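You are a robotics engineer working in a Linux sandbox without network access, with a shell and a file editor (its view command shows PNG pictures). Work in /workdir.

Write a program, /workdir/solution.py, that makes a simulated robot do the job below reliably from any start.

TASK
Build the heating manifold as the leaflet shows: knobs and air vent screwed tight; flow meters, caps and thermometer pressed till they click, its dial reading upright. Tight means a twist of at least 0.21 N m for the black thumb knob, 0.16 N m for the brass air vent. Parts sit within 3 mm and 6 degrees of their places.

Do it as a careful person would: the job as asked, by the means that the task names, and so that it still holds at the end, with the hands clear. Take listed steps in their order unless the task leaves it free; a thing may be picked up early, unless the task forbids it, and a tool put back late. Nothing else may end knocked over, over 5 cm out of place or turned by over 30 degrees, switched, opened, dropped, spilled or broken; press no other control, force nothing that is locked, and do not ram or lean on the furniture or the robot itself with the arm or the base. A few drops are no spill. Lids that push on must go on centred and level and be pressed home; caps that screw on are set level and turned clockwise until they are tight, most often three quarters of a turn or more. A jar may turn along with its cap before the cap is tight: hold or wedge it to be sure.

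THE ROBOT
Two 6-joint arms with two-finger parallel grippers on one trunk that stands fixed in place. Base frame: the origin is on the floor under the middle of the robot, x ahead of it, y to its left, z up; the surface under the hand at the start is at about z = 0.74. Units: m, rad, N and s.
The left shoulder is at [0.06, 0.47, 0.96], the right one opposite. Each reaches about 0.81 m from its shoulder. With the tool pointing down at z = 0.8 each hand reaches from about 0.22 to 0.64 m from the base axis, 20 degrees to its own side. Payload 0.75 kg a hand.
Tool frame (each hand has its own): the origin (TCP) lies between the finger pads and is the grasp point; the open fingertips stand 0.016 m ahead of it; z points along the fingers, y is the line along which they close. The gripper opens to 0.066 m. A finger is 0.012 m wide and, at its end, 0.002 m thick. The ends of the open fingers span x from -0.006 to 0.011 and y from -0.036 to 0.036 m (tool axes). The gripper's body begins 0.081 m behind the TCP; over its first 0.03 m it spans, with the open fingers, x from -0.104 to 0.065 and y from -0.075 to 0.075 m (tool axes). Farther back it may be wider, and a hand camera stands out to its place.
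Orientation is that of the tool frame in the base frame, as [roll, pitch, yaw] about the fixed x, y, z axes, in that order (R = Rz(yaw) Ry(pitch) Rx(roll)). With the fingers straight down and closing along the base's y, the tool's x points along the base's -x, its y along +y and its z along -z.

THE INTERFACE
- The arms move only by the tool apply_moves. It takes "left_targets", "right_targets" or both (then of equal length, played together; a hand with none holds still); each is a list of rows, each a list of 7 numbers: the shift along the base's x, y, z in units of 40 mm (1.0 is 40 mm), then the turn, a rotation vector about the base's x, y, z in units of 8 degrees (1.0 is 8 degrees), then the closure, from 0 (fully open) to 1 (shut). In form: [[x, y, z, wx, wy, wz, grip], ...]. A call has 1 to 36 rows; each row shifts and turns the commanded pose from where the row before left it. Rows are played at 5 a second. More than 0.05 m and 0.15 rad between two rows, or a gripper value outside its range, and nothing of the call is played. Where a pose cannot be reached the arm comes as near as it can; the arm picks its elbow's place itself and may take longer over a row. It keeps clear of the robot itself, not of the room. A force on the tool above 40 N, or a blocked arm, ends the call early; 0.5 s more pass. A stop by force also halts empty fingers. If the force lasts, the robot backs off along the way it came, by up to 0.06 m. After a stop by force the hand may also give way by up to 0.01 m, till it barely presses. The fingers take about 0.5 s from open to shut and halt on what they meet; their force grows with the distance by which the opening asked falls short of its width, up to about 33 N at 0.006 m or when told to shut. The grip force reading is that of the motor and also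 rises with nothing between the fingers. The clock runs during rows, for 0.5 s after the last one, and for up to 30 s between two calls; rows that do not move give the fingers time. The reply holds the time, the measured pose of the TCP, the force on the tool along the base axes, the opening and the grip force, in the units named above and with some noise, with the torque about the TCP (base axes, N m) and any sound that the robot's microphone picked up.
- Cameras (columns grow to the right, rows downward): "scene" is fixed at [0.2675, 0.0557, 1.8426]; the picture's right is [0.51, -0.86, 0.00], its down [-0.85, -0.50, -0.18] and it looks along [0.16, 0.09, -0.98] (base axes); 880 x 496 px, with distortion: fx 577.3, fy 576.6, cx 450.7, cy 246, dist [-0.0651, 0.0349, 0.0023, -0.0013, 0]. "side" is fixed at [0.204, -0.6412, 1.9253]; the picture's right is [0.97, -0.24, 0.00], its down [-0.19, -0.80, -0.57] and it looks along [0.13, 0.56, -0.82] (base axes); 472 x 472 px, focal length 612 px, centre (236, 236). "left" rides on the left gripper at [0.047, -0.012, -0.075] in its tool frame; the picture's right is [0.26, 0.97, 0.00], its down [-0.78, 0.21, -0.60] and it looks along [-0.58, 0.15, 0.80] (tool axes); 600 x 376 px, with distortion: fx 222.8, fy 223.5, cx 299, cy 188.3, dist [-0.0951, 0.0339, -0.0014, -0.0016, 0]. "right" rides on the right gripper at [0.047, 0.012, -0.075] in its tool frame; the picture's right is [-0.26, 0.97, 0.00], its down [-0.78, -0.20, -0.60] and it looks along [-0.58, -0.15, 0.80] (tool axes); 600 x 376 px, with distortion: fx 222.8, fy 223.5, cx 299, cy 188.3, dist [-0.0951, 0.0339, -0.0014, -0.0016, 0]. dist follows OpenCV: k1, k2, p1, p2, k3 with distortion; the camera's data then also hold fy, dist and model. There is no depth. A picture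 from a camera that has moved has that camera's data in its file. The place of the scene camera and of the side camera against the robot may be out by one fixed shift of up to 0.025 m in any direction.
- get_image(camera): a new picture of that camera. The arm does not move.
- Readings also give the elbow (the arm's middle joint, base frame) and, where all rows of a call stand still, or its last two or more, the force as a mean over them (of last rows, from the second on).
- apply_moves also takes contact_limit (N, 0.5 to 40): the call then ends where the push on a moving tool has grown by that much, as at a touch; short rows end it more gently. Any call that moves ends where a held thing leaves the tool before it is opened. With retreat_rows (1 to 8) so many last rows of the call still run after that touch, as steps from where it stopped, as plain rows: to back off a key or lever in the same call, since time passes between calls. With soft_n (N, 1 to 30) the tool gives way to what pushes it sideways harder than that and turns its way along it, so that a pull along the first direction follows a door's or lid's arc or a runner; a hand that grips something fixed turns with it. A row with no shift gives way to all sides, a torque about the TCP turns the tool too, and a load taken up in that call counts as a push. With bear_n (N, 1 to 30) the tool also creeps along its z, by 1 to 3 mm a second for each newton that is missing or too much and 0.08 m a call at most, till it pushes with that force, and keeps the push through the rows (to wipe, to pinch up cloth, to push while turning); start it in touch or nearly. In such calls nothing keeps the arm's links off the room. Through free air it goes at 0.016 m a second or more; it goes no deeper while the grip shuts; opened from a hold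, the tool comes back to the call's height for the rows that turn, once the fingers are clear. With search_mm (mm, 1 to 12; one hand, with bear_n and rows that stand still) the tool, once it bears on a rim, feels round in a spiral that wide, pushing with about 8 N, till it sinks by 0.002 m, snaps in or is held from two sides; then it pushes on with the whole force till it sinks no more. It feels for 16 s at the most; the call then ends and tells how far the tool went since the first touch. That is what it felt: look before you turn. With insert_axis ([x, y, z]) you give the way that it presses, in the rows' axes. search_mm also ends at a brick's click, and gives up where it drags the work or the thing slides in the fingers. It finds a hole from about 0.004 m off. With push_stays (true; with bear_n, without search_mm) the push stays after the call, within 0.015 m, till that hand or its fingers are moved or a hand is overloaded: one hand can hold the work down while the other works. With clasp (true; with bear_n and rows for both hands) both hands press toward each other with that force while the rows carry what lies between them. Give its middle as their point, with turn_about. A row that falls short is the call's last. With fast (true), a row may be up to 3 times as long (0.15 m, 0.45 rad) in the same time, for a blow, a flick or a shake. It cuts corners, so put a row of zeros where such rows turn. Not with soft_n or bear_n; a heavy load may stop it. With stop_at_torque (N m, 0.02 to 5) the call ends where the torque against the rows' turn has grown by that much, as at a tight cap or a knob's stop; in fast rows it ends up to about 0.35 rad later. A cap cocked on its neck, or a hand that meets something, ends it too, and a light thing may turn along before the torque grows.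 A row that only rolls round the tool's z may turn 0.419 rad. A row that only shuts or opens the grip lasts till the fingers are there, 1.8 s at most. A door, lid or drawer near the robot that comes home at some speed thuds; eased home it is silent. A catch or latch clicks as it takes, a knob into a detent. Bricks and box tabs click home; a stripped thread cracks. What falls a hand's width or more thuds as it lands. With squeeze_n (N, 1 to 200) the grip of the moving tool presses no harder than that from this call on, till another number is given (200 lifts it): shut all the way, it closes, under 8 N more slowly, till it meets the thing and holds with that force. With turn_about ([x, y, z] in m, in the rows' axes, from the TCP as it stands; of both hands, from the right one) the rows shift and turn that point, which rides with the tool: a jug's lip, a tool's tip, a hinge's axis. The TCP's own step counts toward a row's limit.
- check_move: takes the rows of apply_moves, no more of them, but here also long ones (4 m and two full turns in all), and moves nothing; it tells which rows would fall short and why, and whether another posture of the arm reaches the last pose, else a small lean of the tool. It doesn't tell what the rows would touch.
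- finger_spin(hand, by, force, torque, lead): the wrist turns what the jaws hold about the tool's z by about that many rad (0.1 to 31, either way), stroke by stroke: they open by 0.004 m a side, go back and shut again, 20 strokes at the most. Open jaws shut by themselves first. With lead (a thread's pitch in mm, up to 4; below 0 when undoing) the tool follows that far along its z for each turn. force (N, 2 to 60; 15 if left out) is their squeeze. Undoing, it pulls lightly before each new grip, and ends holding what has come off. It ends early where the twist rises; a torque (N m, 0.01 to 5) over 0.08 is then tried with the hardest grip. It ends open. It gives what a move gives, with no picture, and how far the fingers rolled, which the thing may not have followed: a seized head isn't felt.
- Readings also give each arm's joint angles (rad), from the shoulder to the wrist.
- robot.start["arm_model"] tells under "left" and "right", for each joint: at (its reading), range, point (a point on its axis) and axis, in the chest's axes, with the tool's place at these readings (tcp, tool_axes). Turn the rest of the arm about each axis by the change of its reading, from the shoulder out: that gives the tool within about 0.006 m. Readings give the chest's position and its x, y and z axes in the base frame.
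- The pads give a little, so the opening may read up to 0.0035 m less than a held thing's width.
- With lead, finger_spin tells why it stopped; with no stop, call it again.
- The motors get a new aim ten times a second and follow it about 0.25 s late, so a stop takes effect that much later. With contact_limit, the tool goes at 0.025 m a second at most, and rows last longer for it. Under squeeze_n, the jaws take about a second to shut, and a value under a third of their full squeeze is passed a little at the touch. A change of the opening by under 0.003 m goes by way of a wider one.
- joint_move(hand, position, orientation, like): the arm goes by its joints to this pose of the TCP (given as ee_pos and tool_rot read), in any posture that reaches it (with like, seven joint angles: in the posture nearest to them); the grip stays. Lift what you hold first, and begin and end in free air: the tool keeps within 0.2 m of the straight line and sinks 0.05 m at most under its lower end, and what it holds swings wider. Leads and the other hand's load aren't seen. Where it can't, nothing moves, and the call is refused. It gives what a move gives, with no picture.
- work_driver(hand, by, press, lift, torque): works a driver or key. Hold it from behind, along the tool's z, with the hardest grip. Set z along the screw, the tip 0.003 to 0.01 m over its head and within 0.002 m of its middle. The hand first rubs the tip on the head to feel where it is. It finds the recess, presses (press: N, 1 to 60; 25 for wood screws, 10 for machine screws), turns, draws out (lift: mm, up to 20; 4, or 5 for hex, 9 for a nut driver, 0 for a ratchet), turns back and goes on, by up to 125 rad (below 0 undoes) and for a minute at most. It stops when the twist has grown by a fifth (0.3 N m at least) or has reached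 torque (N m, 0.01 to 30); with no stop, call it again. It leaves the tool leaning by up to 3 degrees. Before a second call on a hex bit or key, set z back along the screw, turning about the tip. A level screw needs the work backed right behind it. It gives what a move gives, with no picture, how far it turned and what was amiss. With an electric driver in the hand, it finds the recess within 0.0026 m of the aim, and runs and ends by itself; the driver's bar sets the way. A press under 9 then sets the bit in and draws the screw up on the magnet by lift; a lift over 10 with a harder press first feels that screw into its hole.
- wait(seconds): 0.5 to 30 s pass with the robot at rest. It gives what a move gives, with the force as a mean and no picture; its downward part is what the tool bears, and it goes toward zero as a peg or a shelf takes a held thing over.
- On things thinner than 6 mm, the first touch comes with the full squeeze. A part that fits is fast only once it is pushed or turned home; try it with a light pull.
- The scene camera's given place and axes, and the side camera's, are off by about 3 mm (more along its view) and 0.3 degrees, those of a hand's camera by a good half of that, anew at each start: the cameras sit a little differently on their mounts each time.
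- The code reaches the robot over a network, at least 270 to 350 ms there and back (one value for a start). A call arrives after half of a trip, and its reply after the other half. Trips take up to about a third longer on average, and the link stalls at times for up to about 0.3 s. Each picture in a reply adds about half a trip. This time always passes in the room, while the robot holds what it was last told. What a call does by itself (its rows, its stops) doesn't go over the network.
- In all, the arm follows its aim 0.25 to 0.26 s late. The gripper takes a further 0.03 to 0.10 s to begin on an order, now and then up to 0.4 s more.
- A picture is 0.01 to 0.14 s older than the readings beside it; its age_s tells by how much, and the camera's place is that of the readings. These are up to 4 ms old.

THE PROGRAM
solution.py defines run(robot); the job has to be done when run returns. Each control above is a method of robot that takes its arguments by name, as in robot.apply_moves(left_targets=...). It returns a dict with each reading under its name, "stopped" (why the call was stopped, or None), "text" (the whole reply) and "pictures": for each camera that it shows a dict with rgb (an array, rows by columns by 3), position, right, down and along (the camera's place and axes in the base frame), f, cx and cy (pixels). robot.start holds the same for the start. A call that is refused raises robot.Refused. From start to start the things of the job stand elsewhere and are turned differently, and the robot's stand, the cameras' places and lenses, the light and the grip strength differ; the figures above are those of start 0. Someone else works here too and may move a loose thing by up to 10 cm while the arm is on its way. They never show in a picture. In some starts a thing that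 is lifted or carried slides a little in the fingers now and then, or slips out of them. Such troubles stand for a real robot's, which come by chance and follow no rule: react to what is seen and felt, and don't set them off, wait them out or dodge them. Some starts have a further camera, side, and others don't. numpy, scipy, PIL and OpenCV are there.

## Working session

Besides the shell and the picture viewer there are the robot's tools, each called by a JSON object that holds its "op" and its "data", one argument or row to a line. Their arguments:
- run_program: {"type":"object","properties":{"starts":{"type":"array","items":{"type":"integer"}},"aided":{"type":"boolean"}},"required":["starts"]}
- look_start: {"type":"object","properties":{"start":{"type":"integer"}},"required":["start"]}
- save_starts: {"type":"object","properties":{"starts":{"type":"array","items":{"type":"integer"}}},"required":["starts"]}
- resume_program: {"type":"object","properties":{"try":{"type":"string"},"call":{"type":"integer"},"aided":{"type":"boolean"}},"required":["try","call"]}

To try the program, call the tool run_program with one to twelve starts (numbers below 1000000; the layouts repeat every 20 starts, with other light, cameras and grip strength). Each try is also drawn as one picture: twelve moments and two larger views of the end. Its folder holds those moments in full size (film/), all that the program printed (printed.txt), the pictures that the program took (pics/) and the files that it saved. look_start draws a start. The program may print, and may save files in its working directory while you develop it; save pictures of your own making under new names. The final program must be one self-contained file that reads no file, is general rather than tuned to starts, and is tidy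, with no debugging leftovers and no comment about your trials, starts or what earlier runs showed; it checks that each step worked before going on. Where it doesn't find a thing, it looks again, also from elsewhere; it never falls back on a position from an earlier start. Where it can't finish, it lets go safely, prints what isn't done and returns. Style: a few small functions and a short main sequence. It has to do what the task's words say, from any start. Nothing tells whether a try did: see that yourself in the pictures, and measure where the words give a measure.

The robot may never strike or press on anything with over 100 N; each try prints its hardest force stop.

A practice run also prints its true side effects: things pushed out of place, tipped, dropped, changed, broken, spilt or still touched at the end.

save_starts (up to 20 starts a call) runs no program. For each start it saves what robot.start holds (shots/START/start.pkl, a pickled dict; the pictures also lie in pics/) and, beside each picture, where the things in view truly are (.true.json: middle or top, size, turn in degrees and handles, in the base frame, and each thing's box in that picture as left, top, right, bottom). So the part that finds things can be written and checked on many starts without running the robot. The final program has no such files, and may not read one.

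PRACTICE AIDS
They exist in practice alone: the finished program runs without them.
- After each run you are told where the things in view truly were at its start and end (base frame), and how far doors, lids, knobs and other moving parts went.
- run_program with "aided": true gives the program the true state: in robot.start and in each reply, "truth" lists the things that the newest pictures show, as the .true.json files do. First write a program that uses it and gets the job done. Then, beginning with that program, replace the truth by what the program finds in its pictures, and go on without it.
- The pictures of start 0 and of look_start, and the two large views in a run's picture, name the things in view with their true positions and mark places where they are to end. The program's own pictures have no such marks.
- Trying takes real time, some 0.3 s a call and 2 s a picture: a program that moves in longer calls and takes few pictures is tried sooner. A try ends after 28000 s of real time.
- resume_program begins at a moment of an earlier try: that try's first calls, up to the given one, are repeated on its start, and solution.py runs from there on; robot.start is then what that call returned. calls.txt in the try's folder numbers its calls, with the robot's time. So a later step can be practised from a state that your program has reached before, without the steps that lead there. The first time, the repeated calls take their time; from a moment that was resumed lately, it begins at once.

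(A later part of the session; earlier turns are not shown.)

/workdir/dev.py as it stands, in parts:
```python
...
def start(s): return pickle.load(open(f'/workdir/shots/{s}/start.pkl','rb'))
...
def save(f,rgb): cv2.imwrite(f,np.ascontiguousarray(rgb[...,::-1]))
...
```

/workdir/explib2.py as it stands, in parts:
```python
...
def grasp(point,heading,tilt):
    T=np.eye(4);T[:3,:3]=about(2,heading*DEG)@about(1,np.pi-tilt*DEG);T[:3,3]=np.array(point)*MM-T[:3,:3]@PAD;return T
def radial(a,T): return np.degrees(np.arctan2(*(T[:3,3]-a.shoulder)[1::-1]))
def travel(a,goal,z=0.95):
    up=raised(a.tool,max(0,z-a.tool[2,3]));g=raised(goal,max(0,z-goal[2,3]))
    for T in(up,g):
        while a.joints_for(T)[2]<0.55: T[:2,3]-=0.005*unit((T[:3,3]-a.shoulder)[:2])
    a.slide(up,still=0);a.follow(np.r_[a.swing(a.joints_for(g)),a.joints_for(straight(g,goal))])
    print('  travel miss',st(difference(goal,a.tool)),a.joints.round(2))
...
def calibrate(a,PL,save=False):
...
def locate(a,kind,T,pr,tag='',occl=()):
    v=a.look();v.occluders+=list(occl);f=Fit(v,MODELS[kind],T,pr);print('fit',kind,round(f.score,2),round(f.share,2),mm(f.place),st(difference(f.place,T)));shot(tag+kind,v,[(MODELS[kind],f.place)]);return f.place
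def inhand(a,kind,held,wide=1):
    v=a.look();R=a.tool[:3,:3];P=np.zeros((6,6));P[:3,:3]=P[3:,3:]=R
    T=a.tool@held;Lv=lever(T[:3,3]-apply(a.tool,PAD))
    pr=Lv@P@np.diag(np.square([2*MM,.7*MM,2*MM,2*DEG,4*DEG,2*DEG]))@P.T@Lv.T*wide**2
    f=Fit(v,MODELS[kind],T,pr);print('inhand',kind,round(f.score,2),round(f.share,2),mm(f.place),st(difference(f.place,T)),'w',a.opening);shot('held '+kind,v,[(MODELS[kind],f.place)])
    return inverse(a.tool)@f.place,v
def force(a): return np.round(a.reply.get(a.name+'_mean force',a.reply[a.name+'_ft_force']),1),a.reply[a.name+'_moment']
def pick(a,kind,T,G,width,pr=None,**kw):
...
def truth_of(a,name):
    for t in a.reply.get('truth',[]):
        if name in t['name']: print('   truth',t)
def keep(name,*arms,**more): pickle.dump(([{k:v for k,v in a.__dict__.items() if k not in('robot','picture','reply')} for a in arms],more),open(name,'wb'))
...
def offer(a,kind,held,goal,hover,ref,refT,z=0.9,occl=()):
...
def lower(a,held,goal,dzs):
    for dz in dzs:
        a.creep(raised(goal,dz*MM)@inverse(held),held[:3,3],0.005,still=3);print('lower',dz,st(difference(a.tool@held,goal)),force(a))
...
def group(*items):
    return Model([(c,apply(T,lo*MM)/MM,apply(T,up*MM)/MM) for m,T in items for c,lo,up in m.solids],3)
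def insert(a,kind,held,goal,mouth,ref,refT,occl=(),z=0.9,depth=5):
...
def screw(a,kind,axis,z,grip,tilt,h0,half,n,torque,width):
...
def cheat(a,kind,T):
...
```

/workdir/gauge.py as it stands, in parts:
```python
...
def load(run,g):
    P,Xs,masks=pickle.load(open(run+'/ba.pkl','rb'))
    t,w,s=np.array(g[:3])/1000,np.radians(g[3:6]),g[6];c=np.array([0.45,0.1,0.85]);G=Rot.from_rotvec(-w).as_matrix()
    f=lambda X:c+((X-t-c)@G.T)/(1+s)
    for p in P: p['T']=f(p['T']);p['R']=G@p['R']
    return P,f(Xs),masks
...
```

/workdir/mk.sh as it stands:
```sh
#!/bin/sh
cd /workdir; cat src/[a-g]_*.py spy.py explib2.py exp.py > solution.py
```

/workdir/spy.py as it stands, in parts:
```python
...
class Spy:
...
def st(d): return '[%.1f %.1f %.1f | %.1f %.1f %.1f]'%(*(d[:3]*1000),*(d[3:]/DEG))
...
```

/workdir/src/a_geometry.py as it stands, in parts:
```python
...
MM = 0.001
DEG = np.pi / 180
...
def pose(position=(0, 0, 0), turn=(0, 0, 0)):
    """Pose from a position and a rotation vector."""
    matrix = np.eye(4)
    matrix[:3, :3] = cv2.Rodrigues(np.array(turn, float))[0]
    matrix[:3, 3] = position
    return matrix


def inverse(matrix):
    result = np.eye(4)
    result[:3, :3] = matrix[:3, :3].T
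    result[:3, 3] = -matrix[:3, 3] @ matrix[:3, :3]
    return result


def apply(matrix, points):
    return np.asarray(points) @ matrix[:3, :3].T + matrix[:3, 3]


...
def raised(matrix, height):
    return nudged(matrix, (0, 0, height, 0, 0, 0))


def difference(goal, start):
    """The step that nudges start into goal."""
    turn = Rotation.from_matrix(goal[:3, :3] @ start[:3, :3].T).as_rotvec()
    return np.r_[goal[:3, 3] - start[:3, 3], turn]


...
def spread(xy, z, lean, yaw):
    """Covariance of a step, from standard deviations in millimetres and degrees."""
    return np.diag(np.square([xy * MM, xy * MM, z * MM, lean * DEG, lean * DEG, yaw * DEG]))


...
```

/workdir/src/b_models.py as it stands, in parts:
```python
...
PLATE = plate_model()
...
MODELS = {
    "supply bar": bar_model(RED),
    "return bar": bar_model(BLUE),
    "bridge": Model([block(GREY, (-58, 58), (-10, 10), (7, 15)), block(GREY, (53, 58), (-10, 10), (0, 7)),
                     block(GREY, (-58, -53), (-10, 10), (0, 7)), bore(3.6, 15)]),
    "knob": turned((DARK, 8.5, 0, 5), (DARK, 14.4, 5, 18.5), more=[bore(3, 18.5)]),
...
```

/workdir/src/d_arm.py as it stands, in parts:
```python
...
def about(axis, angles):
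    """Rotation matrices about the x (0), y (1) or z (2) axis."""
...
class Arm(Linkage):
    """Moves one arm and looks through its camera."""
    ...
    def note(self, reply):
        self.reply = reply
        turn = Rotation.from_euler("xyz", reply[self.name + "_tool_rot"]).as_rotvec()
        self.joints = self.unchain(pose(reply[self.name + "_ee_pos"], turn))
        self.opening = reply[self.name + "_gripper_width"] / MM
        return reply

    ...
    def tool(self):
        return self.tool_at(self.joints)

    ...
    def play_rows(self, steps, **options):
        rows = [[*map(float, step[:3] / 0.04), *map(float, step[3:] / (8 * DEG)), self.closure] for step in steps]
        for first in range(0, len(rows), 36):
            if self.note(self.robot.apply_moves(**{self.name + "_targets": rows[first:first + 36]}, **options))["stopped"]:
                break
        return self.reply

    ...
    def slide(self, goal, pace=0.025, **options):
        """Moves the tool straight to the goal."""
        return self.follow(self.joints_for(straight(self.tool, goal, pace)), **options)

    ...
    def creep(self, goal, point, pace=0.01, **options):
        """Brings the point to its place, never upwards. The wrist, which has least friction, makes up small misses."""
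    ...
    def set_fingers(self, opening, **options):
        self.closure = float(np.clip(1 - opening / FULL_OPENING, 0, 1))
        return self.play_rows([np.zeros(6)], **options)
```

```bash
cd /workdir && cat spy.py explib2.py exp.py core.py
```

```text
import pickle,time,os
class Spy:
    def __init__(s,robot): s._r=robot;s.start=robot.start;s.Refused=robot.Refused;s.log=[('start',{},robot.start)];s.n=0;s.verbose=True
    def __getattr__(s,name):
        f=getattr(s._r,name)
        def call(**kw):
            r=f(**kw);s.n+=1;s.log.append((name,kw,r))
            if name!='get_image':
                extra=[l for l in r['text'].split('\n') if not l.startswith(('left_','right_','clock','chest','left joints','right joints')) and 'so far' not in l]
                if extra or r['stopped']: print('      [%d t=%.0f] %s'%(s.n,r['clock'],name),r['stopped'],'|',' | '.join(extra))
            return r
        return call
    def save(s): pickle.dump(s.log,open('log.pkl','wb'))
def mm(T): 
    z=T[:3,2];return '(%.1f %.1f %.1f | lean %.1f %.1f yaw %.1f)'%(*(T[:3,3]*1000),z[0]/DEG,z[1]/DEG,yaw_of(T)/DEG)
def st(d): return '[%.1f %.1f %.1f | %.1f %.1f %.1f]'%(*(d[:3]*1000),*(d[3:]/DEG))
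SHOT=[0]
def shot(tag,view,items=(),scale=1.5):
    im=cv2.resize((255*(view.rgb/255.)**0.8).astype(np.uint8),None,fx=scale,fy=scale,interpolation=cv2.INTER_CUBIC)
    for m,T in items:
        o=Outline(view,m,T,1500)
        for p,r in zip(o.pixels,o.rim):
            q=((p+0.5)*scale-0.5).round().astype(int); im[q[1]:q[1]+1,q[0]:q[0]+2]=(0,255,0) if r else (255,0,255)
    SHOT[0]+=1;cv2.putText(im,'%d %s'%(SHOT[0],tag),(5,18),0,0.55,(0,255,0),1)
    cv2.imwrite('s%03d.jpg'%SHOT[0],im[...,::-1],[1,92])

PAD=np.array([3.5,0,8])*MM
def grasp(point,heading,tilt):
    T=np.eye(4);T[:3,:3]=about(2,heading*DEG)@about(1,np.pi-tilt*DEG);T[:3,3]=np.array(point)*MM-T[:3,:3]@PAD;return T
def radial(a,T): return np.degrees(np.arctan2(*(T[:3,3]-a.shoulder)[1::-1]))
def travel(a,goal,z=0.95):
    up=raised(a.tool,max(0,z-a.tool[2,3]));g=raised(goal,max(0,z-goal[2,3]))
    for T in(up,g):
        while a.joints_for(T)[2]<0.55: T[:2,3]-=0.005*unit((T[:3,3]-a.shoulder)[:2])
    a.slide(up,still=0);a.follow(np.r_[a.swing(a.joints_for(g)),a.joints_for(straight(g,goal))])
    print('  travel miss',st(difference(goal,a.tool)),a.joints.round(2))
def settle(a,goal,point=PAD,**k):
    n=a.robot.n;ok=a.settle(goal,point,**k);print('  settle',ok,a.robot.n-n,st(a.miss(goal,point)))
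def calibrate(a,PL,save=False):
    aim=apply(PL,(0,-a.side*0.03,0));h0=radial(a,pose(aim))
    for dh,z,t,d in [(0,160,15,130),(35,130,5,140),(-35,130,25,150)]:
        h=h0+dh;G=grasp((aim[0]*1000-d*np.cos(h*DEG),aim[1]*1000-d*np.sin(h*DEG),740+z),h,t)
        while a.joints_for(G)[2]<0.7: G[:2,3]-=0.005*unit((G[:3,3]-a.shoulder)[:2])
        travel(a,G,0.90);v=a.look();a.find_fingers(a.picture);v=a.view()
        f=Fit(v,PLATE,PL,a.vagueness(a.joints,PL[:3,3]));print('cal',round(f.score,2),round(f.share,2),st(difference(f.place,PL)))
        if f.score>0.4: a.learn(a.joints,PL,f)
        if save: shot('cal',v,[(PLATE,f.place)])
def locate(a,kind,T,pr,tag='',occl=()):
    v=a.look();v.occluders+=list(occl);f=Fit(v,MODELS[kind],T,pr);print('fit',kind,round(f.score,2),round(f.share,2),mm(f.place),st(difference(f.place,T)));shot(tag+kind,v,[(MODELS[kind],f.place)]);return f.place
def inhand(a,kind,held,wide=1):
    v=a.look();R=a.tool[:3,:3];P=np.zeros((6,6));P[:3,:3]=P[3:,3:]=R
    T=a.tool@held;Lv=lever(T[:3,3]-apply(a.tool,PAD))
    pr=Lv@P@np.diag(np.square([2*MM,.7*MM,2*MM,2*DEG,4*DEG,2*DEG]))@P.T@Lv.T*wide**2
    f=Fit(v,MODELS[kind],T,pr);print('inhand',kind,round(f.score,2),round(f.share,2),mm(f.place),st(difference(f.place,T)),'w',a.opening);shot('held '+kind,v,[(MODELS[kind],f.place)])
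    return inverse(a.tool)@f.place,v
def force(a): return np.round(a.reply.get(a.name+'_mean force',a.reply[a.name+'_ft_force']),1),a.reply[a.name+'_moment']
def pick(a,kind,T,G,width,pr=None,**kw):
  for attempt in range(3):
    a.payload=0;travel(a,raised(T@G,0.06));T2=cheat(a,kind,T)
    if np.linalg.norm(T2[:3,3]-T[:3,3])>0.008: print('MOVED',mm(T2));T=T2;travel(a,raised(T@G,0.06))
    T=locate(a,kind,T,spread(4,1.5,.4,2 if kind[-3:] in('bar','dge') else 0) if pr is None else pr)
    a.creep(raised(T@G,0.04),PAD);a.creep(raised(T@G,0.01),PAD);print('  down',st(a.miss(raised(T@G,0.01),PAD)))
    T=locate(a,kind,T,spread(1.5,1,.3,.5),'at ');settle(a,T@G,across=0.8)
    a.set_fingers(width+8);a.set_fingers(0,**kw);print('  shut %.1f'%a.opening,a.reply[a.name+'_grip_force'],force(a))
    assert abs(a.opening-width)<5,'empty'
    held=inverse(a.tool)@T;a.payload=6*(kind[-3:]=='bar');g=raised(a.tool,0.06);a.slide(g,0.012,still=3);print('  lift',st(difference(g,a.tool)),'%.1f'%a.opening,force(a))
    if abs(a.opening-width)<5: return inhand(a,kind,held)[0]
    a.set_fingers(66)
def truth_of(a,name):
    for t in a.reply.get('truth',[]):
        if name in t['name']: print('   truth',t)
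def keep(name,*arms,**more): pickle.dump(([{k:v for k,v in a.__dict__.items() if k not in('robot','picture','reply')} for a in arms],more),open(name,'wb'))
def revive(robot,path):
    ds,more=pickle.load(open(path,'rb'));out=[]
    for d in ds:
        a=Arm.__new__(Arm);a.__dict__.update(d);a.robot=robot;a.note(robot.start);out.append(a)
    return (*out,more)
def offer(a,kind,held,goal,hover,ref,refT,z=0.9,occl=()):
    travel(a,raised(goal,hover+0.03)@inverse(held),z);a.creep(raised(goal,hover+0.015)@inverse(held),held[:3,3]);g=goal
    for it in range(2):
        held,v=inhand(a,kind,held);v.occluders+=[(MODELS[kind],a.tool@held),*occl]
        P=a.vagueness(a.joints,refT[:3,3])+spread(.3,.3,0,.05);f=Fit(v,ref,refT,P);d=difference(f.place,refT);chi=d@np.linalg.solve(P,d)
        if chi<20: g=f.place@inverse(refT)@goal
        print('ref',round(f.score,2),round(f.share,2),'chi %.0f'%chi,st(difference(g,goal)));shot('ref',v,[(ref,f.place)])
        G=raised(g,hover+0.006*(1-it))@inverse(held)
        if it: settle(a,G,held[:3,3])
        else: a.creep(G,held[:3,3]);print('  creep',st(a.miss(G,held[:3,3])))
    return held,g
def lower(a,held,goal,dzs):
    for dz in dzs:
        a.creep(raised(goal,dz*MM)@inverse(held),held[:3,3],0.005,still=3);print('lower',dz,st(difference(a.tool@held,goal)),force(a))
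def arc(a,centre,h0,h1,tilt,dz=0,pace=7):
    n=int(abs(h1-h0)/pace)+1
    return a.joints_for(np.array([grasp(centre*1000+(0,0,dz*s),h0+(h1-h0)*s,tilt) for s in eased(n)]))
def padof(a): return apply(a.tool,PAD)
def heading(a): return yaw_of(a.tool@pose(turn=(0,0,-np.pi/2)))/DEG+0 if False else np.degrees(np.arctan2(-a.tool[0,1],a.tool[1,1]))
def group(*items):
    return Model([(c,apply(T,lo*MM)/MM,apply(T,up*MM)/MM) for m,T in items for c,lo,up in m.solids],3)
def insert(a,kind,held,goal,mouth,ref,refT,occl=(),z=0.9,depth=5):
    for k,off in enumerate([(0,0),(0,0),(2,0),(-1,1.7),(-1,-1.7)]):
        held,g=offer(a,kind,held,goal,(mouth+8)*MM,ref,refT,z if k==0 else (goal@inverse(held))[2,3]+mouth*MM+0.055,occl)
        g=nudged(g,np.r_[off,0,0,0,0]*MM)
        if any(off): settle(a,raised(g,(mouth+6)*MM)@inverse(held),held[:3,3])
        for dz in(mouth+3,mouth-depth):
            a.creep(raised(g,dz*MM)@inverse(held),held[:3,3],0.005,still=2);print('  sink',dz,st(difference(a.tool@held,g)),force(a))
        if difference(a.tool@held,g)[2]<(mouth-2)*MM: return held,g
    assert 0,'no insertion'
def screw(a,kind,axis,z,grip,tilt,h0,half,n,torque,width):
    for k in range(n):
        h=heading(a);c=padof(a)
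        a.follow(arc(a,c,h,h0-half,tilt,-2),still=2,stop_at_torque=torque)
        print(k,'turned %.0f'%(h-heading(a)),(padof(a)*1000).round(1),force(a),'w %.1f'%a.opening)
        a.set_fingers(width+14);c2=padof(a)
        h=heading(a);base=np.r_[axis,z+(grip+6)*MM]
        a.follow(arc(a,c2,h,h0+half,tilt,(base[2]-c2[2])*1000))
        T=locate(a,kind,pose(np.r_[axis,z]),spread(1.5,1,1,0));axis=T[:2,3];z=T[2,3]
        settle(a,grasp(T[:3,3]*1000+(0,0,grip),h0+half,tilt),across=1)
        a.set_fingers(0);assert a.opening>width-4

def cheat(a,kind,T):
    best=None
    for c in(a.name,'scene'):
      for t in a.robot.get_image(camera=c).get('truth',[]):
        if kind in t['name'] and not t.get('tilt'):
            y={'bar':t['turn']+90,'dge':(t['turn']-90+90-yaw_of(T)/DEG)%180-90+yaw_of(T)/DEG}.get(kind[-3:],yaw_of(T)/DEG)*DEG
            p=np.array(t['centre'][:2])+(kind[-3:]=='bar')*0.0075*np.array([np.cos(y),np.sin(y)]);d=np.linalg.norm(p-T[:2,3])
            if d<0.11 and(best is None or d<best[0]): best=d,pose((*p,T[2,3]),(0,0,y))
    return best[1] if best else T
def run(robot):
    robot=Spy(robot)
    try:
        L=Arm(robot,'left');R=Arm(robot,'right');PL=pose((0.527,0.10,0.74))
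        calibrate(R,PL)
        travel(R,grasp((300,-400,1000),20,0),0.95)
        calibrate(L,PL);on=[(PLATE,np.eye(4))]
        for kind,T,x,G in(('supply bar',pose((0.3815,0.113,0.74),(0,0,-2*DEG)),37,grasp((-7.5,0,17),-90,25)),('return bar',pose((0.2975,0.049,0.74),(0,0,4*DEG)),-37,grasp((-7.5,0,17),-90,10))):
            held=pick(L,kind,T,G,45)
            held,goal=insert(L,kind,held,PL@pose((x*MM,0,24*MM)),12,group(*on),PL,depth=8)
            lower(L,held,goal,(-4,));on.append((MODELS[kind],pose((x*MM,0,24*MM))))
            L.set_fingers(56);L.payload=0;L.slide(raised(L.tool,0.05),0.012);L.set_fingers(66)
        travel(L,grasp((300,450,1000),-20,0),1.0);REF=group(*on)
        keep('k0.pkl',L,R);print('CALL',robot.n)
        kind='bridge';T=pose((.5,-.119,.74),(0,0,8*DEG))
        held=pick(R,kind,T,grasp((0,0,15),0,32),20)
        held,goal=insert(R,kind,held,PL@pose((0,-.122,.047)),22,REF,PL,depth=8)
        lower(R,held,goal,(-1,))
        R.set_fingers(36);R.slide(raised(R.tool,0.05),0.012);R.set_fingers(66);locate(R,kind,goal,spread(2,2,1,1),'end ');occl=[(MODELS[kind],PL@pose((0,-.122,.047)))]
        kind='knob';T=pose((.644,-.203,.74));h=radial(R,T)
        held=pick(R,kind,T,grasp((0,0,15),h,28),29)
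        g=PL@pose((0,-.122,.062));g=g@pose(turn=(0,0,(radial(R,g)-h+20)*DEG))
        held,goal=insert(R,kind,held,g,14,REF,PL,occl,depth=7)
        lower(R,held,goal,(3,));keep('k2.pkl',L,R,held=held,goal=goal);print('CALL',robot.n)
        T=R.tool@inhand(R,kind,held)[0]
        screw(R,kind,T[:2,3],T[2,3],14,28,radial(R,goal),38,14,0.25,28.5)
    finally: robot.save()
import glob
exec(''.join(open(f).read() for f in sorted(glob.glob('/workdir/src/[a-g]_*.py'))))
from dev import camR,save,start,truth,Rot,pickle
def campose(p,R=None,T=None):
    M=np.eye(4);M[:3,:3]=camR(p) if R is None else R;M[:3,3]=p['position'] if T is None else T;return M
def draw(view,items,scale=2,crop=None,gamma=0.8,dot=2):
    im=cv2.resize((255*(view.rgb/255.)**gamma).astype(np.uint8),None,fx=scale,fy=scale,interpolation=cv2.INTER_CUBIC)
    for k,(m,T) in enumerate(items):
        o=Outline(view,m,T,3000)
        for p,r in zip(o.pixels,o.rim):
            q=((p+0.5)*scale-0.5).round().astype(int); im[q[1]:q[1]+dot,q[0]:q[0]+dot]=(0,255,0) if r else (255,0,255)
    if crop is not None: im=im[max(0,int(crop[1]*scale)):int(crop[3]*scale),max(0,int(crop[0]*scale)):int(crop[2]*scale)]
    return np.ascontiguousarray(im[...,::-1])
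def shape_fit(make,par,obs,free=None,rounds=(2,2,1.5,1.2,1,0.8,0.8,0.7),sig=1.0):
    """obs: list of [view,place,prior,guess]; joint fit of shape parameters and poses"""
    par=dict(par);keys=free or list(par);p0=dict(par)
    for reach in rounds:
        m=make(par);D=[]
        for k in keys:
            m2=make({**par,k:par[k]+1e-3}); D.append((m2.points-m.points)/1e-3 if m2.points.shape==m.points.shape else 0*m.points)
        D=np.stack(D,-1);n=len(keys);H=np.eye(n)/sig**2*0.1;g=-0.1*np.array([par[k]-p0[k] for k in keys])/sig**2;back=[]
        for ob in obs:
            v,T,pr,G=ob;o=Outline(v,m,T,800)
            if len(o.index)<12: back.append(None);continue
            off,w=o.offsets(v,reach);A=np.einsum('ni,nij->nj',o.normals,o.motion);B=np.einsum('nj,njk->nk',A[:,:3]@T[:3,:3],D[o.index]);w=w*min(1,o.stride/8)/0.25
            S=np.linalg.inv(pr+1e-14*np.eye(6));Haa=(A.T*w)@A+S;Hab=(A.T*w)@B;ga=(A.T*w)@off-S@difference(T,G);K=np.linalg.inv(Haa)
            H+=(B.T*w)@B-Hab.T@K@Hab;g+=(B.T*w)@off-Hab.T@K@ga;back.append((K,Hab,ga))
        dx=np.linalg.solve(H,g)
        for k,d in zip(keys,dx): par[k]+=d
        for ob,b in zip(obs,back):
            if b: ob[1]=nudged(ob[1],b[0]@(b[2]-b[1]@dx))
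    sd=np.sqrt(np.diag(np.linalg.inv(H)))
    print(', '.join('%s=%.2f(%.2f)'%(k,par[k],s) for k,s in zip(keys,sd)))
    return par
CAM={'left':(( 0.047,-0.012,-0.075)),'right':(0.047,0.012,-0.075)}
def toolpose(r,h):
    M=np.eye(4);M[:3,:3]=Rot.from_euler('xyz',r[h+'_tool_rot']).as_matrix();M[:3,3]=r[h+'_ee_pos'];return M
def group_fit(make,par,groups,free=None,rounds=(3,2,2,1.5,1.2,1,0.8,0.8),sig=1.0):
    """groups: [[(view,arg),...],place,prior,guess]"""
    par=dict(par);keys=free or list(par);p0=dict(par)
    for reach in rounds:
        cache={};n=len(keys);H=np.eye(n)/sig**2*0.1;g=-0.1*np.array([par[k]-p0[k] for k in keys])/sig**2;back=[]
        for ob in groups:
            vs,T,pr,G=ob;S=np.linalg.inv(pr+1e-14*np.eye(6));Haa=S.copy();Hab=np.zeros((6,n));ga=-S@difference(T,G)
            for v,arg in vs:
                if arg not in cache:
                    m=make(par,arg);D=[]
                    for k in keys:
                        m2=make({**par,k:par[k]+1e-3},arg); D.append((m2.points-m.points)/1e-3 if m2.points.shape==m.points.shape else 0*m.points)
                    cache[arg]=m,np.stack(D,-1)
                m,D=cache[arg];o=Outline(v,m,T,800)
                if len(o.index)<12: continue
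                off,w=o.offsets(v,reach);A=np.einsum('ni,nij->nj',o.normals,o.motion);B=np.einsum('nj,njk->nk',A[:,:3]@T[:3,:3],D[o.index]);w=w*min(1,o.stride/8)/0.25
                Haa+=(A.T*w)@A;Hab+=(A.T*w)@B;ga+=(A.T*w)@off;H+=(B.T*w)@B;g+=(B.T*w)@off
            K=np.linalg.inv(Haa);H-=Hab.T@K@Hab;g-=Hab.T@K@ga;back.append((K,Hab,ga))
        dx=np.linalg.solve(H,g)
        for k,d in zip(keys,dx): par[k]+=d
        for ob,b in zip(groups,back): ob[1]=nudged(ob[1],b[0]@(b[2]-b[1]@dx))
    sd=np.sqrt(np.diag(np.linalg.inv(H)))
    print(', '.join('%s=%.2f(%.2f)'%(k,par[k],s) for k,s in zip(keys,sd)))
    return par
MOUNT={h:np.array([[s*0.256,-0.7758,-0.5767,0.0473],[0.9667,s*0.2054,s*0.1527,-s*0.0124],[0,-0.5966,0.8025,-0.0755],[0,0,0,1]]) for h,s in(('left',1),('right',-1))}
```

```bash
cd /workdir && sed -i "s/t\['turn'\]/t['yaw']/g" explib2.py && ./mk.sh && ls runs && ls shots/0 shots/0/pics 2>/dev/null; cat dev.py; cat runs/016_start0/calls.txt | head -5
```

```text
002_start0
003_start12
004_start0
004_start2
005_start20
006_start0
006_start1
007_start0
008_start0
009_start0
010_start0
010_start20
010_start40
011_start0
011_start60
012_start0
013_start0
014_start0
015_start0
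015_start60
016_start0
016_start60
shots/0:
pics
start.pkl

shots/0/pics:
000_left.json
000_left.png
000_left.true.json
000_right.json
000_right.png
000_right.true.json
000_scene.json
000_scene.png
000_scene.true.json
000_side.json
000_side.png
000_side.true.json
import numpy as np, cv2, pickle, json
from scipy.spatial.transform import Rotation as Rot
def start(s): return pickle.load(open(f'/workdir/shots/{s}/start.pkl','rb'))
def truth(s,c='scene'): return json.load(open(f'/workdir/shots/{s}/pics/000_{c}.true.json'))['things']
def camR(p):
    R=np.array([p['right'],p['down'],p['along']],float).T
    u,_,v=np.linalg.svd(R); return u@v
def proj(p,P,R=None,t=None):
    R=camR(p) if R is None else R; t=np.array(p['position']) if t is None else t
    c=(np.asarray(P,float)-t)@R
    x,y=c[...,0]/c[...,2],c[...,1]/c[...,2]
    k1,k2,p1,p2,k3=p.get('dist',[0]*5)
    r2=x*x+y*y; k=1+k1*r2+k2*r2*r2
    return np.stack([p['cx']+p['f']*(x*k+2*p1*x*y+p2*(r2+2*x*x)),p['cy']+p.get('fy',p['f'])*(y*k+p1*(r2+2*y*y)+2*p2*x*y)],-1)
def rays(p,uv):
    K=np.array([[p['f'],0,p['cx']],[0,p.get('fy',p['f']),p['cy']],[0,0,1.]])
    q=cv2.undistortPointsIter(np.asarray(uv,float).reshape(-1,1,2),K,np.array(p.get('dist',[0]*5),float),None,None,(3,50,1e-9)).reshape(-1,2)
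    return np.c_[q,np.ones(len(q))]
def back(p,uv,z,R=None,t=None):
    R=camR(p) if R is None else R; t=np.array(p['position']) if t is None else t
    d=rays(p,uv)@R.T
    return t+d*((z-t[2])/d[:,2])[:,None]
def ortho(p,z,x0,x1,y0,y1,res,R=None,t=None):
    xs=np.arange(x1,x0,-res); ys=np.arange(y1,y0,-res)
    X,Y=np.meshgrid(xs,ys,indexing='ij')
    uv=proj(p,np.stack([X,Y,np.full_like(X,z)],-1),R,t).astype(np.float32)
    return cv2.remap(p['rgb'],uv[...,0],uv[...,1],cv2.INTER_CUBIC)
def save(f,rgb): cv2.imwrite(f,np.ascontiguousarray(rgb[...,::-1]))
def calib(s,c='scene'):
    from scipy.optimize import least_squares
    p=start(s)['pictures'][c]; T=truth(s,c)
    T=[t for t in T if 'box' in t and max(t['size'])<0.06 and not t['tilt']]
    P=np.array([t['centre'] for t in T]); uv=np.array([[(t['box'][0]+t['box'][2])/2,(t['box'][1]+t['box'][3])/2] for t in T])
    r=least_squares(lambda x:(proj(p,P,t=p['position']+x)-uv).ravel(),np.zeros(3))
    return r.x,np.abs(r.fun).max()
1 1.2 s apply_moves
2 4.3 s apply_moves
3 4.6 s get_image
4 6.5 s apply_moves
5 9.3 s apply_moves
```

View /workdir/start0/pics/000_scene.png

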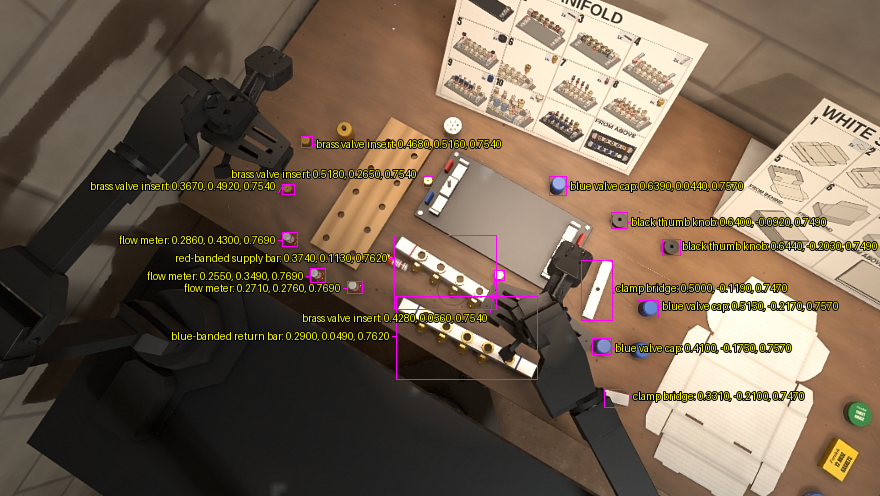

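```bash
cd /workdir && cat > /tmp/a.py <<'E'
import pickle,glob
for r in ['016_start0','015_start0','010_start20','005_start20','010_start40','016_start60','015_start60']:
    try:
        l=pickle.load(open(f'runs/{r}/log.pkl','rb'));print(r,l[0][2]['pictures']['scene']['position'],l[0][2]['pictures']['scene']['f'])
    except Exception as e: print(r,e)
l=pickle.load(open('runs/016_start0/log.pkl','rb'))
print(l[-1][2]['text']); print(l[-1][2].keys())
E
python3 - < /tmp/a.py; cat runs/016_start0/printed.txt | tail -40
```

```text
016_start0 [0.2675 0.0557 1.8426] 577.3
015_start0 [0.2675 0.0557 1.8426] 577.3
010_start20 [0.076  0.3187 2.1516] 608.4
005_start20 [0.076  0.3187 2.1516] 608.4
010_start40 [ 0.2564 -0.1031  1.8139] 545.2
016_start60 [0.2685 0.145  1.8455] 471.1
015_start60 [0.2685 0.145  1.8455] 471.1
clock: 214.6
left_ee_pos: [0.3026, 0.4485, 1.018]
left_tool_rot: [3.098, -0.01, 2.817]
left_ft_force: [2.3, -0.2, 0.0]
left_mean force: [2.41, -0.62, 0.18]
left_moment: [-0.03, 0.09, 0.03]
left_gripper_width: 0.0659
left_grip_force: 0.0
left_joint angles: [0.124, -0.37, 0.0, 2.087, -0.045, 1.428, -0.194]
left_elbow: [0.008, 0.4771, 1.2588]
right_ee_pos: [0.504, -0.1581, 0.7636]
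right_tool_rot: [3.117, 0.552, -2.93]
right_ft_force: [-5.3, -5.0, 3.0]
right_mean force: [-3.66, -3.02, 3.37]
right_moment: [0.22, -0.2, 0.15]
right_gripper_width: 0.0073
right_grip_force: 33.5
right_joint angles: [0.693, 0.702, 0.0, 1.679, -0.735, 0.335, 1.122]
right_elbow: [0.2455, -0.3154, 1.1519]
right joints allow a turn about the tool's z of: [1.92, -4.189]
chest position: [0.0, 0.0, 0.9599]
chest axes: [[1.0, 0.0, 0.0], [0.0, 1.0, 0.0], [0.0, 0.0, 1.0]]
stops so far: 4, the hardest at 40 N
dict_keys(['stopped', 'text', 'clock', 'left_ee_pos', 'left_tool_rot', 'left_ft_force', 'left_mean force', 'left_moment', 'left_gripper_width', 'left_grip_force', 'left_joint angles', 'left_elbow', 'right_ee_pos', 'right_tool_rot', 'right_ft_force', 'right_mean force', 'right_moment', 'right_gripper_width', 'right_grip_force', 'right_joint angles', 'right_elbow', "right joints allow a turn about the tool's z of", 'chest position', 'chest axes', 'stops so far', 'pictures'])
ref 0.16 0.36 chi 9 [-2.6 1.8 -11.5 | 0.4 0.7 0.4]
  settle False 9 [0.8 -1.6 4.8 | -0.7 -0.4 0.3]
  sink 15 [0.7 0.2 11.3 | 0.1 0.1 -0.4] (array([ 5.5, -4.9,  0.3]), [-0.17, -0.06, -0.14])
  sink 4 [1.5 -0.2 10.4 | -0.0 -0.7 0.2] (array([ 1.3, -0.9, 11.1]), [-0.74, -0.56, -0.28])
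  travel miss [5.4 -2.0 16.6 | -0.9 -1.1 -1.0] [ 0.8   1.21  0.37 -0.18  1.76 -0.75]
inhand return bar 0.15 0.65 (490.9 102.5 794.2 | lean -0.2 -0.4 yaw 1.5) [1.5 4.7 2.7 | 0.1 -0.4 1.7] w 39.9
ref 0.16 0.4 chi 8 [-3.8 0.8 -9.8 | 0.2 0.4 0.3]
      [87 t=157] apply_moves stopped in row 3 (left hand): the force on the tool passed its limit at 40 N (the readings are from after the stop); the commanded pose is now the measured one | stopped in row 3 (left hand): the force on the tool passed its limit at 40 N (the readings are from after the stop); the commanded pose is now the measured one
  creep [1.6 -3.8 11.6 | -0.5 -1.5 0.3]
inhand return bar 0.16 0.65 (486.2 103.3 768.4 | lean 0.1 0.9 yaw 0.5) [1.9 -0.1 1.2 | -1.5 -1.8 0.6] w 39.9
ref 0.15 0.27 chi 11 [-1.5 -2.2 3.5 | -0.0 -0.2 0.4]
      [89 t=160] apply_moves None | left hand out of reach, approached as far as the arm can: row 1 (row 1: joint 2 at its end (1 is at the shoulder); short by 0.005 m and 0.035 rad)
      [91 t=162] apply_moves None | left hand out of reach, approached as far as the arm can: row 2 (row 2: joint 2 at its end (1 is at the shoulder); short by 0.023 m and 0.017 rad)
      [93 t=165] apply_moves None | left hand out of reach, approached as far as the arm can: row 2 (row 2: joint 2 at its end (1 is at the shoulder); short by 0.011 m and 0.017 rad)
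      [95 t=168] apply_moves None | left hand out of reach, approached as far as the arm can: row 2 (row 2: joint 2 at its end (1 is at the shoulder); short by 0.006 m and 0.0 rad)
  settle False 10 [3.1 -3.0 -8.6 | 0.6 0.6 -0.0]
  sink 15 [-1.3 2.5 32.1 | -0.8 -1.2 0.0] (array([-0.2,  0.1, -3.8]), [0.08, 0.2, 0.03])
  sink 4 [-3.5 5.7 2.1 | -0.0 -0.4 -0.7] (array([ 5.9, -5.2, -4.7]), [-0.01, -0.08, -0.23])
      [101 t=177] apply_moves None | left hand out of reach, approached as far as the arm can: row 1 (row 1: joint 2 at its end (1 is at the shoulder); short by 0.004 m and 0.017 rad)
lower -4 [-3.4 5.7 2.2 | -0.0 -0.4 -0.6] (array([ 3.7, -1.8, -5.9]), [0.07, -0.08, -0.2])
      [103 t=180] apply_moves None | left hand out of reach, approached as far as the arm can: row 4 (row 4: joint 2 at its end (1 is at the shoulder); short by 0.004 m and 0.0 rad)
  travel miss [1.2 2.5 -12.5 | -0.9 0.5 -0.0] [ 0.13 -0.37  2.08 -0.05  1.43 -0.19]
CALL 106
  travel miss [-1.2 5.0 7.1 | 0.7 -0.4 0.6] [ 0.75  0.66  1.55 -0.57  0.58  1.1 ]
fit bridge 0.84 0.73 (500.1 -144.0 740.0 | lean 0.1 0.1 yaw 15.7) [0.1 -25.0 -0.0 | -0.1 0.1 7.7]
  down [-3.8 5.9 -0.3 | 0.4 -0.0 0.8]
fit bridge 0.94 0.78 (499.2 -143.6 739.7 | lean -0.0 0.1 yaw 15.8) [-0.9 0.5 -0.2 | 0.0 -0.2 0.2]
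  settle True 7 [-0.1 0.1 -0.3 | -0.2 0.4 0.2]
  shut 7.3 33.5 (array([-3.7, -3. ,  3.4]), [0.22, -0.2, 0.15])
Traceback (most recent call last):
  File "solution.py", line 764, in run
    held=pick(R,kind,T,grasp((0,0,15),0,32),20)
  File "solution.py", line 695, in pick
    assert abs(a.opening-width)<5,'empty'
           ^^^^^^^^^^^^^^^^^^^^^^
AssertionError: empty
```

{"op": "save_starts", "data": {
  "starts": [20,40,60,80]
}}

```text
shots/20: start.pkl, pics/000_scene.true.json, pics/000_right.true.json, pics/000_left.true.json, pics/000_side.true.json
shots/40: start.pkl, pics/000_scene.true.json, pics/000_right.true.json, pics/000_left.true.json, pics/000_side.true.json
shots/60: start.pkl, pics/000_scene.true.json, pics/000_right.true.json, pics/000_left.true.json, pics/000_side.true.json
shots/80: start.pkl, pics/000_scene.true.json, pics/000_right.true.json, pics/000_left.true.json, pics/000_side.true.json
```

```bash
cd /workdir && ls runs/016_start0 runs/016_start0/film | head -60; cat mont.py
```

```text
runs/016_start0:
calls.txt
film
film.png
k0.pkl
log.pkl
pics
printed.txt
s001.jpg
s002.jpg
s003.jpg
s004.jpg
s005.jpg
s006.jpg
s007.jpg
s008.jpg
s009.jpg
s010.jpg
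s011.jpg
s012.jpg
s013.jpg
s014.jpg
s015.jpg
s016.jpg
s017.jpg
s018.jpg
s019.jpg
s020.jpg
solution.py

runs/016_start0/film:
00_0s.png
01_24s.png
02_40s.png
03_58s.png
04_70s.png
05_90s.png
06_103s.png
07_123s.png
08_138s.png
09_164s.png
10_184s.png
11_215s.png
import sys,cv2,numpy as np
def mont(files,out,cols=2,scale=1.5,flip=False,crop=None):
    ims=[]
    for f in files:
        im=cv2.imread(f) if isinstance(f,str) else f
        if crop: im=im[crop[1]:crop[3],crop[0]:crop[2]]
        if flip: im=im[::-1,::-1]
        im=cv2.resize(np.ascontiguousarray(im),None,fx=scale,fy=scale,interpolation=cv2.INTER_CUBIC)
        if isinstance(f,str): cv2.putText(im,f.split('/')[-1][:-4],(5,18),0,0.55,(0,255,0),1)
        ims.append(im)
    H=max(i.shape[0] for i in ims);W=max(i.shape[1] for i in ims)
    rows=(len(ims)+cols-1)//cols
    o=np.zeros((rows*H,cols*W,3),np.uint8)
    for k,i in enumerate(ims): o[k//cols*H:k//cols*H+i.shape[0],k%cols*W:k%cols*W+i.shape[1]]=i
    cv2.imwrite(out,o)
if __name__=='__main__':
    import argparse
    p=argparse.ArgumentParser();p.add_argument('f',nargs='+');p.add_argument('-o',default='v/a.png');p.add_argument('-c',type=int,default=2);p.add_argument('-s',type=float,default=1.5);p.add_argument('--flip',action='store_true');p.add_argument('--crop',type=int,nargs=4)
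    a=p.parse_args();mont(a.f,a.o,a.c,a.s,a.flip,a.crop)
```

```bash
cd /workdir && python3 mont.py runs/016_start0/s020.jpg runs/016_start0/film/11_215s.png -s 1 -c 1 -o v/a.png
```

```text
(no output)
```

View /workdir/v/a.png

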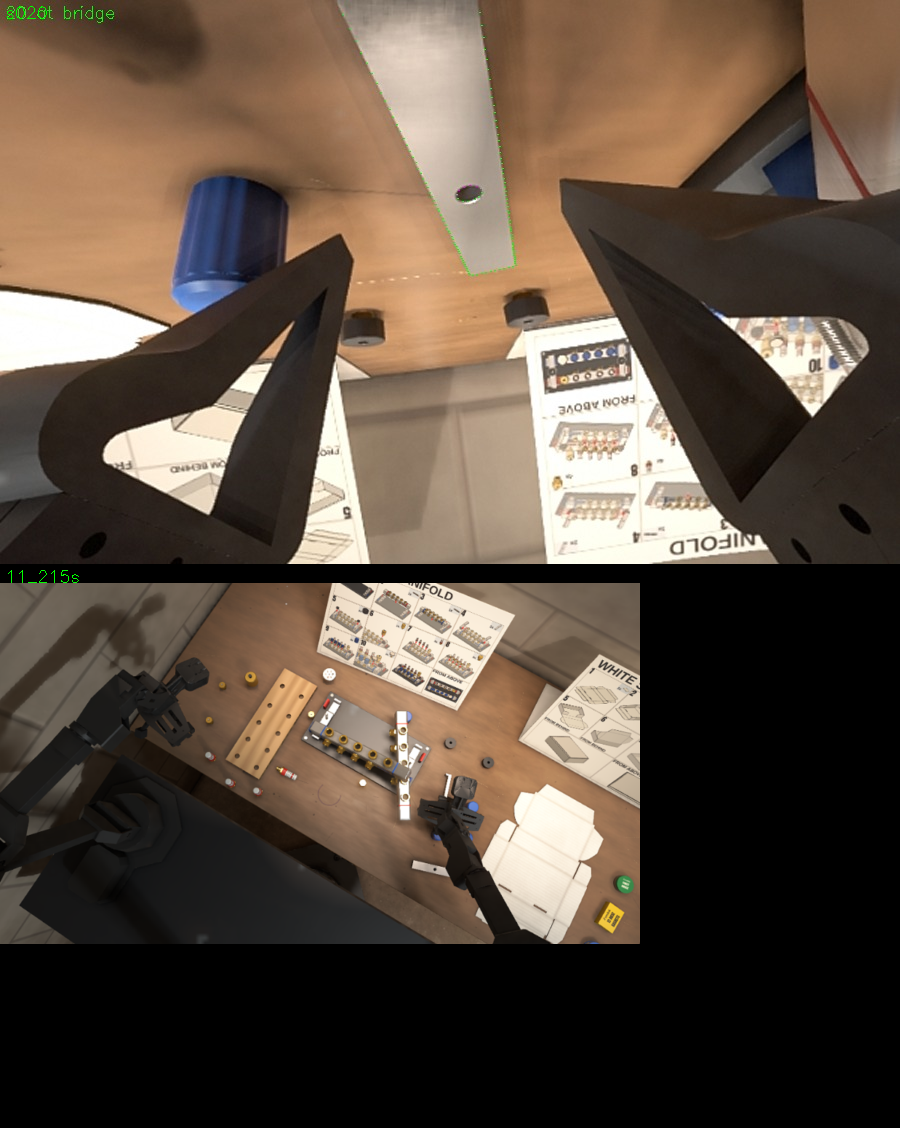

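```bash
cd /workdir && python3 -c "
from dev import *
print(start(80)['pictures']['scene']['f'])" && cp exp.py exp_016.py && cat > exp.py <<'E'
def expA(robot):
        L=Arm(robot,'left');R=Arm(robot,'right');PL=pose((0.527,0.10,0.74))
        calibrate(R,PL)
        travel(R,grasp((300,-400,1000),20,0),0.95)
        calibrate(L,PL);on=[(PLATE,np.eye(4))]
        for kind,T,x,G in(('supply bar',pose((0.3815,0.113,0.74),(0,0,-2*DEG)),37,grasp((-7.5,0,17),-90,25)),('return bar',pose((0.2975,0.049,0.74),(0,0,4*DEG)),-37,grasp((-7.5,0,17),-90,10))):
            held=pick(L,kind,T,G,45)
            held,goal=insert(L,kind,held,PL@pose((x*MM,0,24*MM)),12,group(*on),PL,depth=8)
            lower(L,held,goal,(-4,));on.append((MODELS[kind],pose((x*MM,0,24*MM))))
            L.set_fingers(56);L.payload=0;L.slide(raised(L.tool,0.05),0.012);L.set_fingers(66)
        travel(L,grasp((300,450,1000),-20,0),1.0);REF=group(*on)
        keep('k0.pkl',L,R);print('CALL',robot.n)
        kind='bridge';T=pose((.5,-.119,.74),(0,0,8*DEG))
        held=pick(R,kind,T,grasp((0,0,13.5),0,32),20,squeeze_n=12)
        held,goal=insert(R,kind,held,PL@pose((0,-.122,.047)),22,REF,PL,depth=8)
        lower(R,held,goal,(-1,))
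        R.set_fingers(36,squeeze_n=200);R.slide(raised(R.tool,0.05),0.012);R.set_fingers(66);locate(R,kind,goal,spread(2,2,1,1),'end ');occl=[(MODELS[kind],PL@pose((0,-.122,.047)))]
        kind='knob';T=pose((.644,-.203,.74));h=radial(R,T)
        held=pick(R,kind,T,grasp((0,0,15),h,28),29)
        g=PL@pose((0,-.122,.062));g=g@pose(turn=(0,0,(radial(R,g)-h+20)*DEG))
        held,goal=insert(R,kind,held,g,14,REF,PL,occl,depth=7)
        lower(R,held,goal,(3,));keep('k2.pkl',L,R,held=held,goal=goal);print('CALL',robot.n)
        T=R.tool@inhand(R,kind,held)[0]
        screw(R,kind,T[:2,3],T[2,3],14,28,radial(R,goal),38,14,0.3,28.5)
def barpose(L,kind,T):
    T=cheat(L,kind,T);p=apply(T,(0,0.0,0));h=radial(L,T)
    travel(L,grasp((p[0]*1000-70*np.cos(h*DEG),p[1]*1000-70*np.sin(h*DEG),860),h,10),0.9)
    return locate(L,kind,T,spread(4,1.5,.4,2))
def bring(L,kind,T,z,width,barkind,B,y,seat,mouth,tilt,tilt0=None,occl=(),**kw):
    h=radial(L,T);held=pick(L,kind,T,grasp((0,0,z),h,tilt),width,**kw)
    g=B@pose((0,y*MM,seat*MM));g[:3,:3]=about(2,(radial(L,g)-h)*DEG)
    return offer(L,kind,held,g,(mouth+7)*MM,MODELS[barkind],B,0.9,occl)
def away(L,kind,g,width):
    L.set_fingers(width+14);L.slide(raised(L.tool,0.05),0.012);L.set_fingers(66);locate(L,kind,g,spread(1.5,4,1,0),'end ')
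def state(L,held,g,tag): print(tag,st(difference(L.tool@held,g)),force(L),'w %.1f'%L.opening)
def expB(robot,search):
    L=Arm(robot,'left');R=Arm(robot,'right');PL=pose((0.527,0.10,0.74))
    travel(R,grasp((300,-400,1000),20,0),0.95);calibrate(L,PL)
    B=barpose(L,'supply bar',pose((0.3815,0.113,0.74),(0,0,-2*DEG)))
    for kind,xy,z,w,y,seat,mouth in(('flow meter',(.271,.276),44,15.4,84,33,11),('insert',(.367,.492),20,18.2,84,33.5,10.5),('insert',(.518,.265),20,18.2,0,33.5,10.5),('cap',(.41,-.175),24,28,84,44,24)):
      try:
        bk='supply bar'
        if kind!='flow meter': bk='return bar';B=barpose(L,bk,pose((0.2975,0.049,0.74),(0,0,4*DEG)))
        a=L
        if kind=='cap': travel(L,grasp((300,450,1000),-20,0),1.0);a=R;calibrate(R,PL);y=0;B=barpose(R,bk,B)
        held,g=bring(a,kind,pose((*xy,.74)),z,w,bk,B,y,seat,mouth,20)
        if search:
            a.creep(raised(g,(mouth+1)*MM)@inverse(held),held[:3,3],0.005);state(a,held,g,'near')
            for n in(10,20,30):
                a.play_rows([np.zeros(6)]*5,bear_n=n,insert_axis=[0,0,-1],**({'search_mm':4} if n==10 else {}));state(a,held,g,'bear %d'%n)
                if 'click' in a.reply['text']: break
        else:
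            lower(a,held,g,(mouth+2,mouth-5,0))
            for k in range(14):
                a.play_rows([np.r_[0,0,-0.002,0,0,0]]*3+[np.zeros(6)]*2);state(a,held,g,'push %d'%k)
                if 'click' in a.reply['text'] or a.reply['stopped']: break
            a.play_rows([np.r_[0,0,0.003,0,0,0]]*(2*k))
        inhand(a,kind,held);away(a,kind,g,w);truth_of(a,kind)
      except Exception as e: print('FAILED',repr(e));a.set_fingers(66)
def expC(robot):
    L=Arm(robot,'left');R=Arm(robot,'right');PL=pose((0.527,0.10,0.74))
    travel(R,grasp((300,-400,1000),20,0),0.95);calibrate(L,PL)
    B=barpose(L,'supply bar',pose((0.3815,0.113,0.74),(0,0,-2*DEG)))
    kind='vent';held,g=bring(L,kind,pose((.527,.47,.74)),48,28.4,'supply bar',B,-84,32,12,0)
    lower(L,held,g,(14,7,2));inhand(L,kind,held)
    for k in range(8):
        L.note(robot.finger_spin(hand='left',by=1.6,force=20,torque=0.2));state(L,held,g,'spin');locate(L,kind,g,spread(1.5,4,1,0),'spin ')
        if 'twist' in L.reply['text']: break
    L.closure=0;away(L,kind,g,40)
    B=barpose(L,'return bar',pose((0.2975,0.049,0.74),(0,0,4*DEG)));a=L;kind='thermometer'
    held,g=bring(a,kind,pose((.635,.283,.74)),28,35,'return bar',B,42,23,21,22);mouth=21
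    lower(a,held,g,(mouth+2,mouth-5,10))
    for k in range(14):
        a.play_rows([np.r_[0,0,-0.002,0,0,0]]*3+[np.zeros(6)]*2);state(a,held,g,'push %d'%k)
        if 'click' in a.reply['text'] or a.reply['stopped']: break
    a.play_rows([np.r_[0,0,0.003,0,0,0]]*(2*k));inhand(a,kind,held);away(a,kind,g,35)
def run(robot):
    robot=Spy(robot);f=robot.start['pictures']['scene']['f']
    try:
        if f==608.4: expB(robot,True)
        elif f==545.2: expB(robot,False)
        elif f==471.1: expC(robot)
        else: expA(robot)
    finally: robot.save()
E
./mk.sh && python3 -c "import solution"
```

```text
547.5
```

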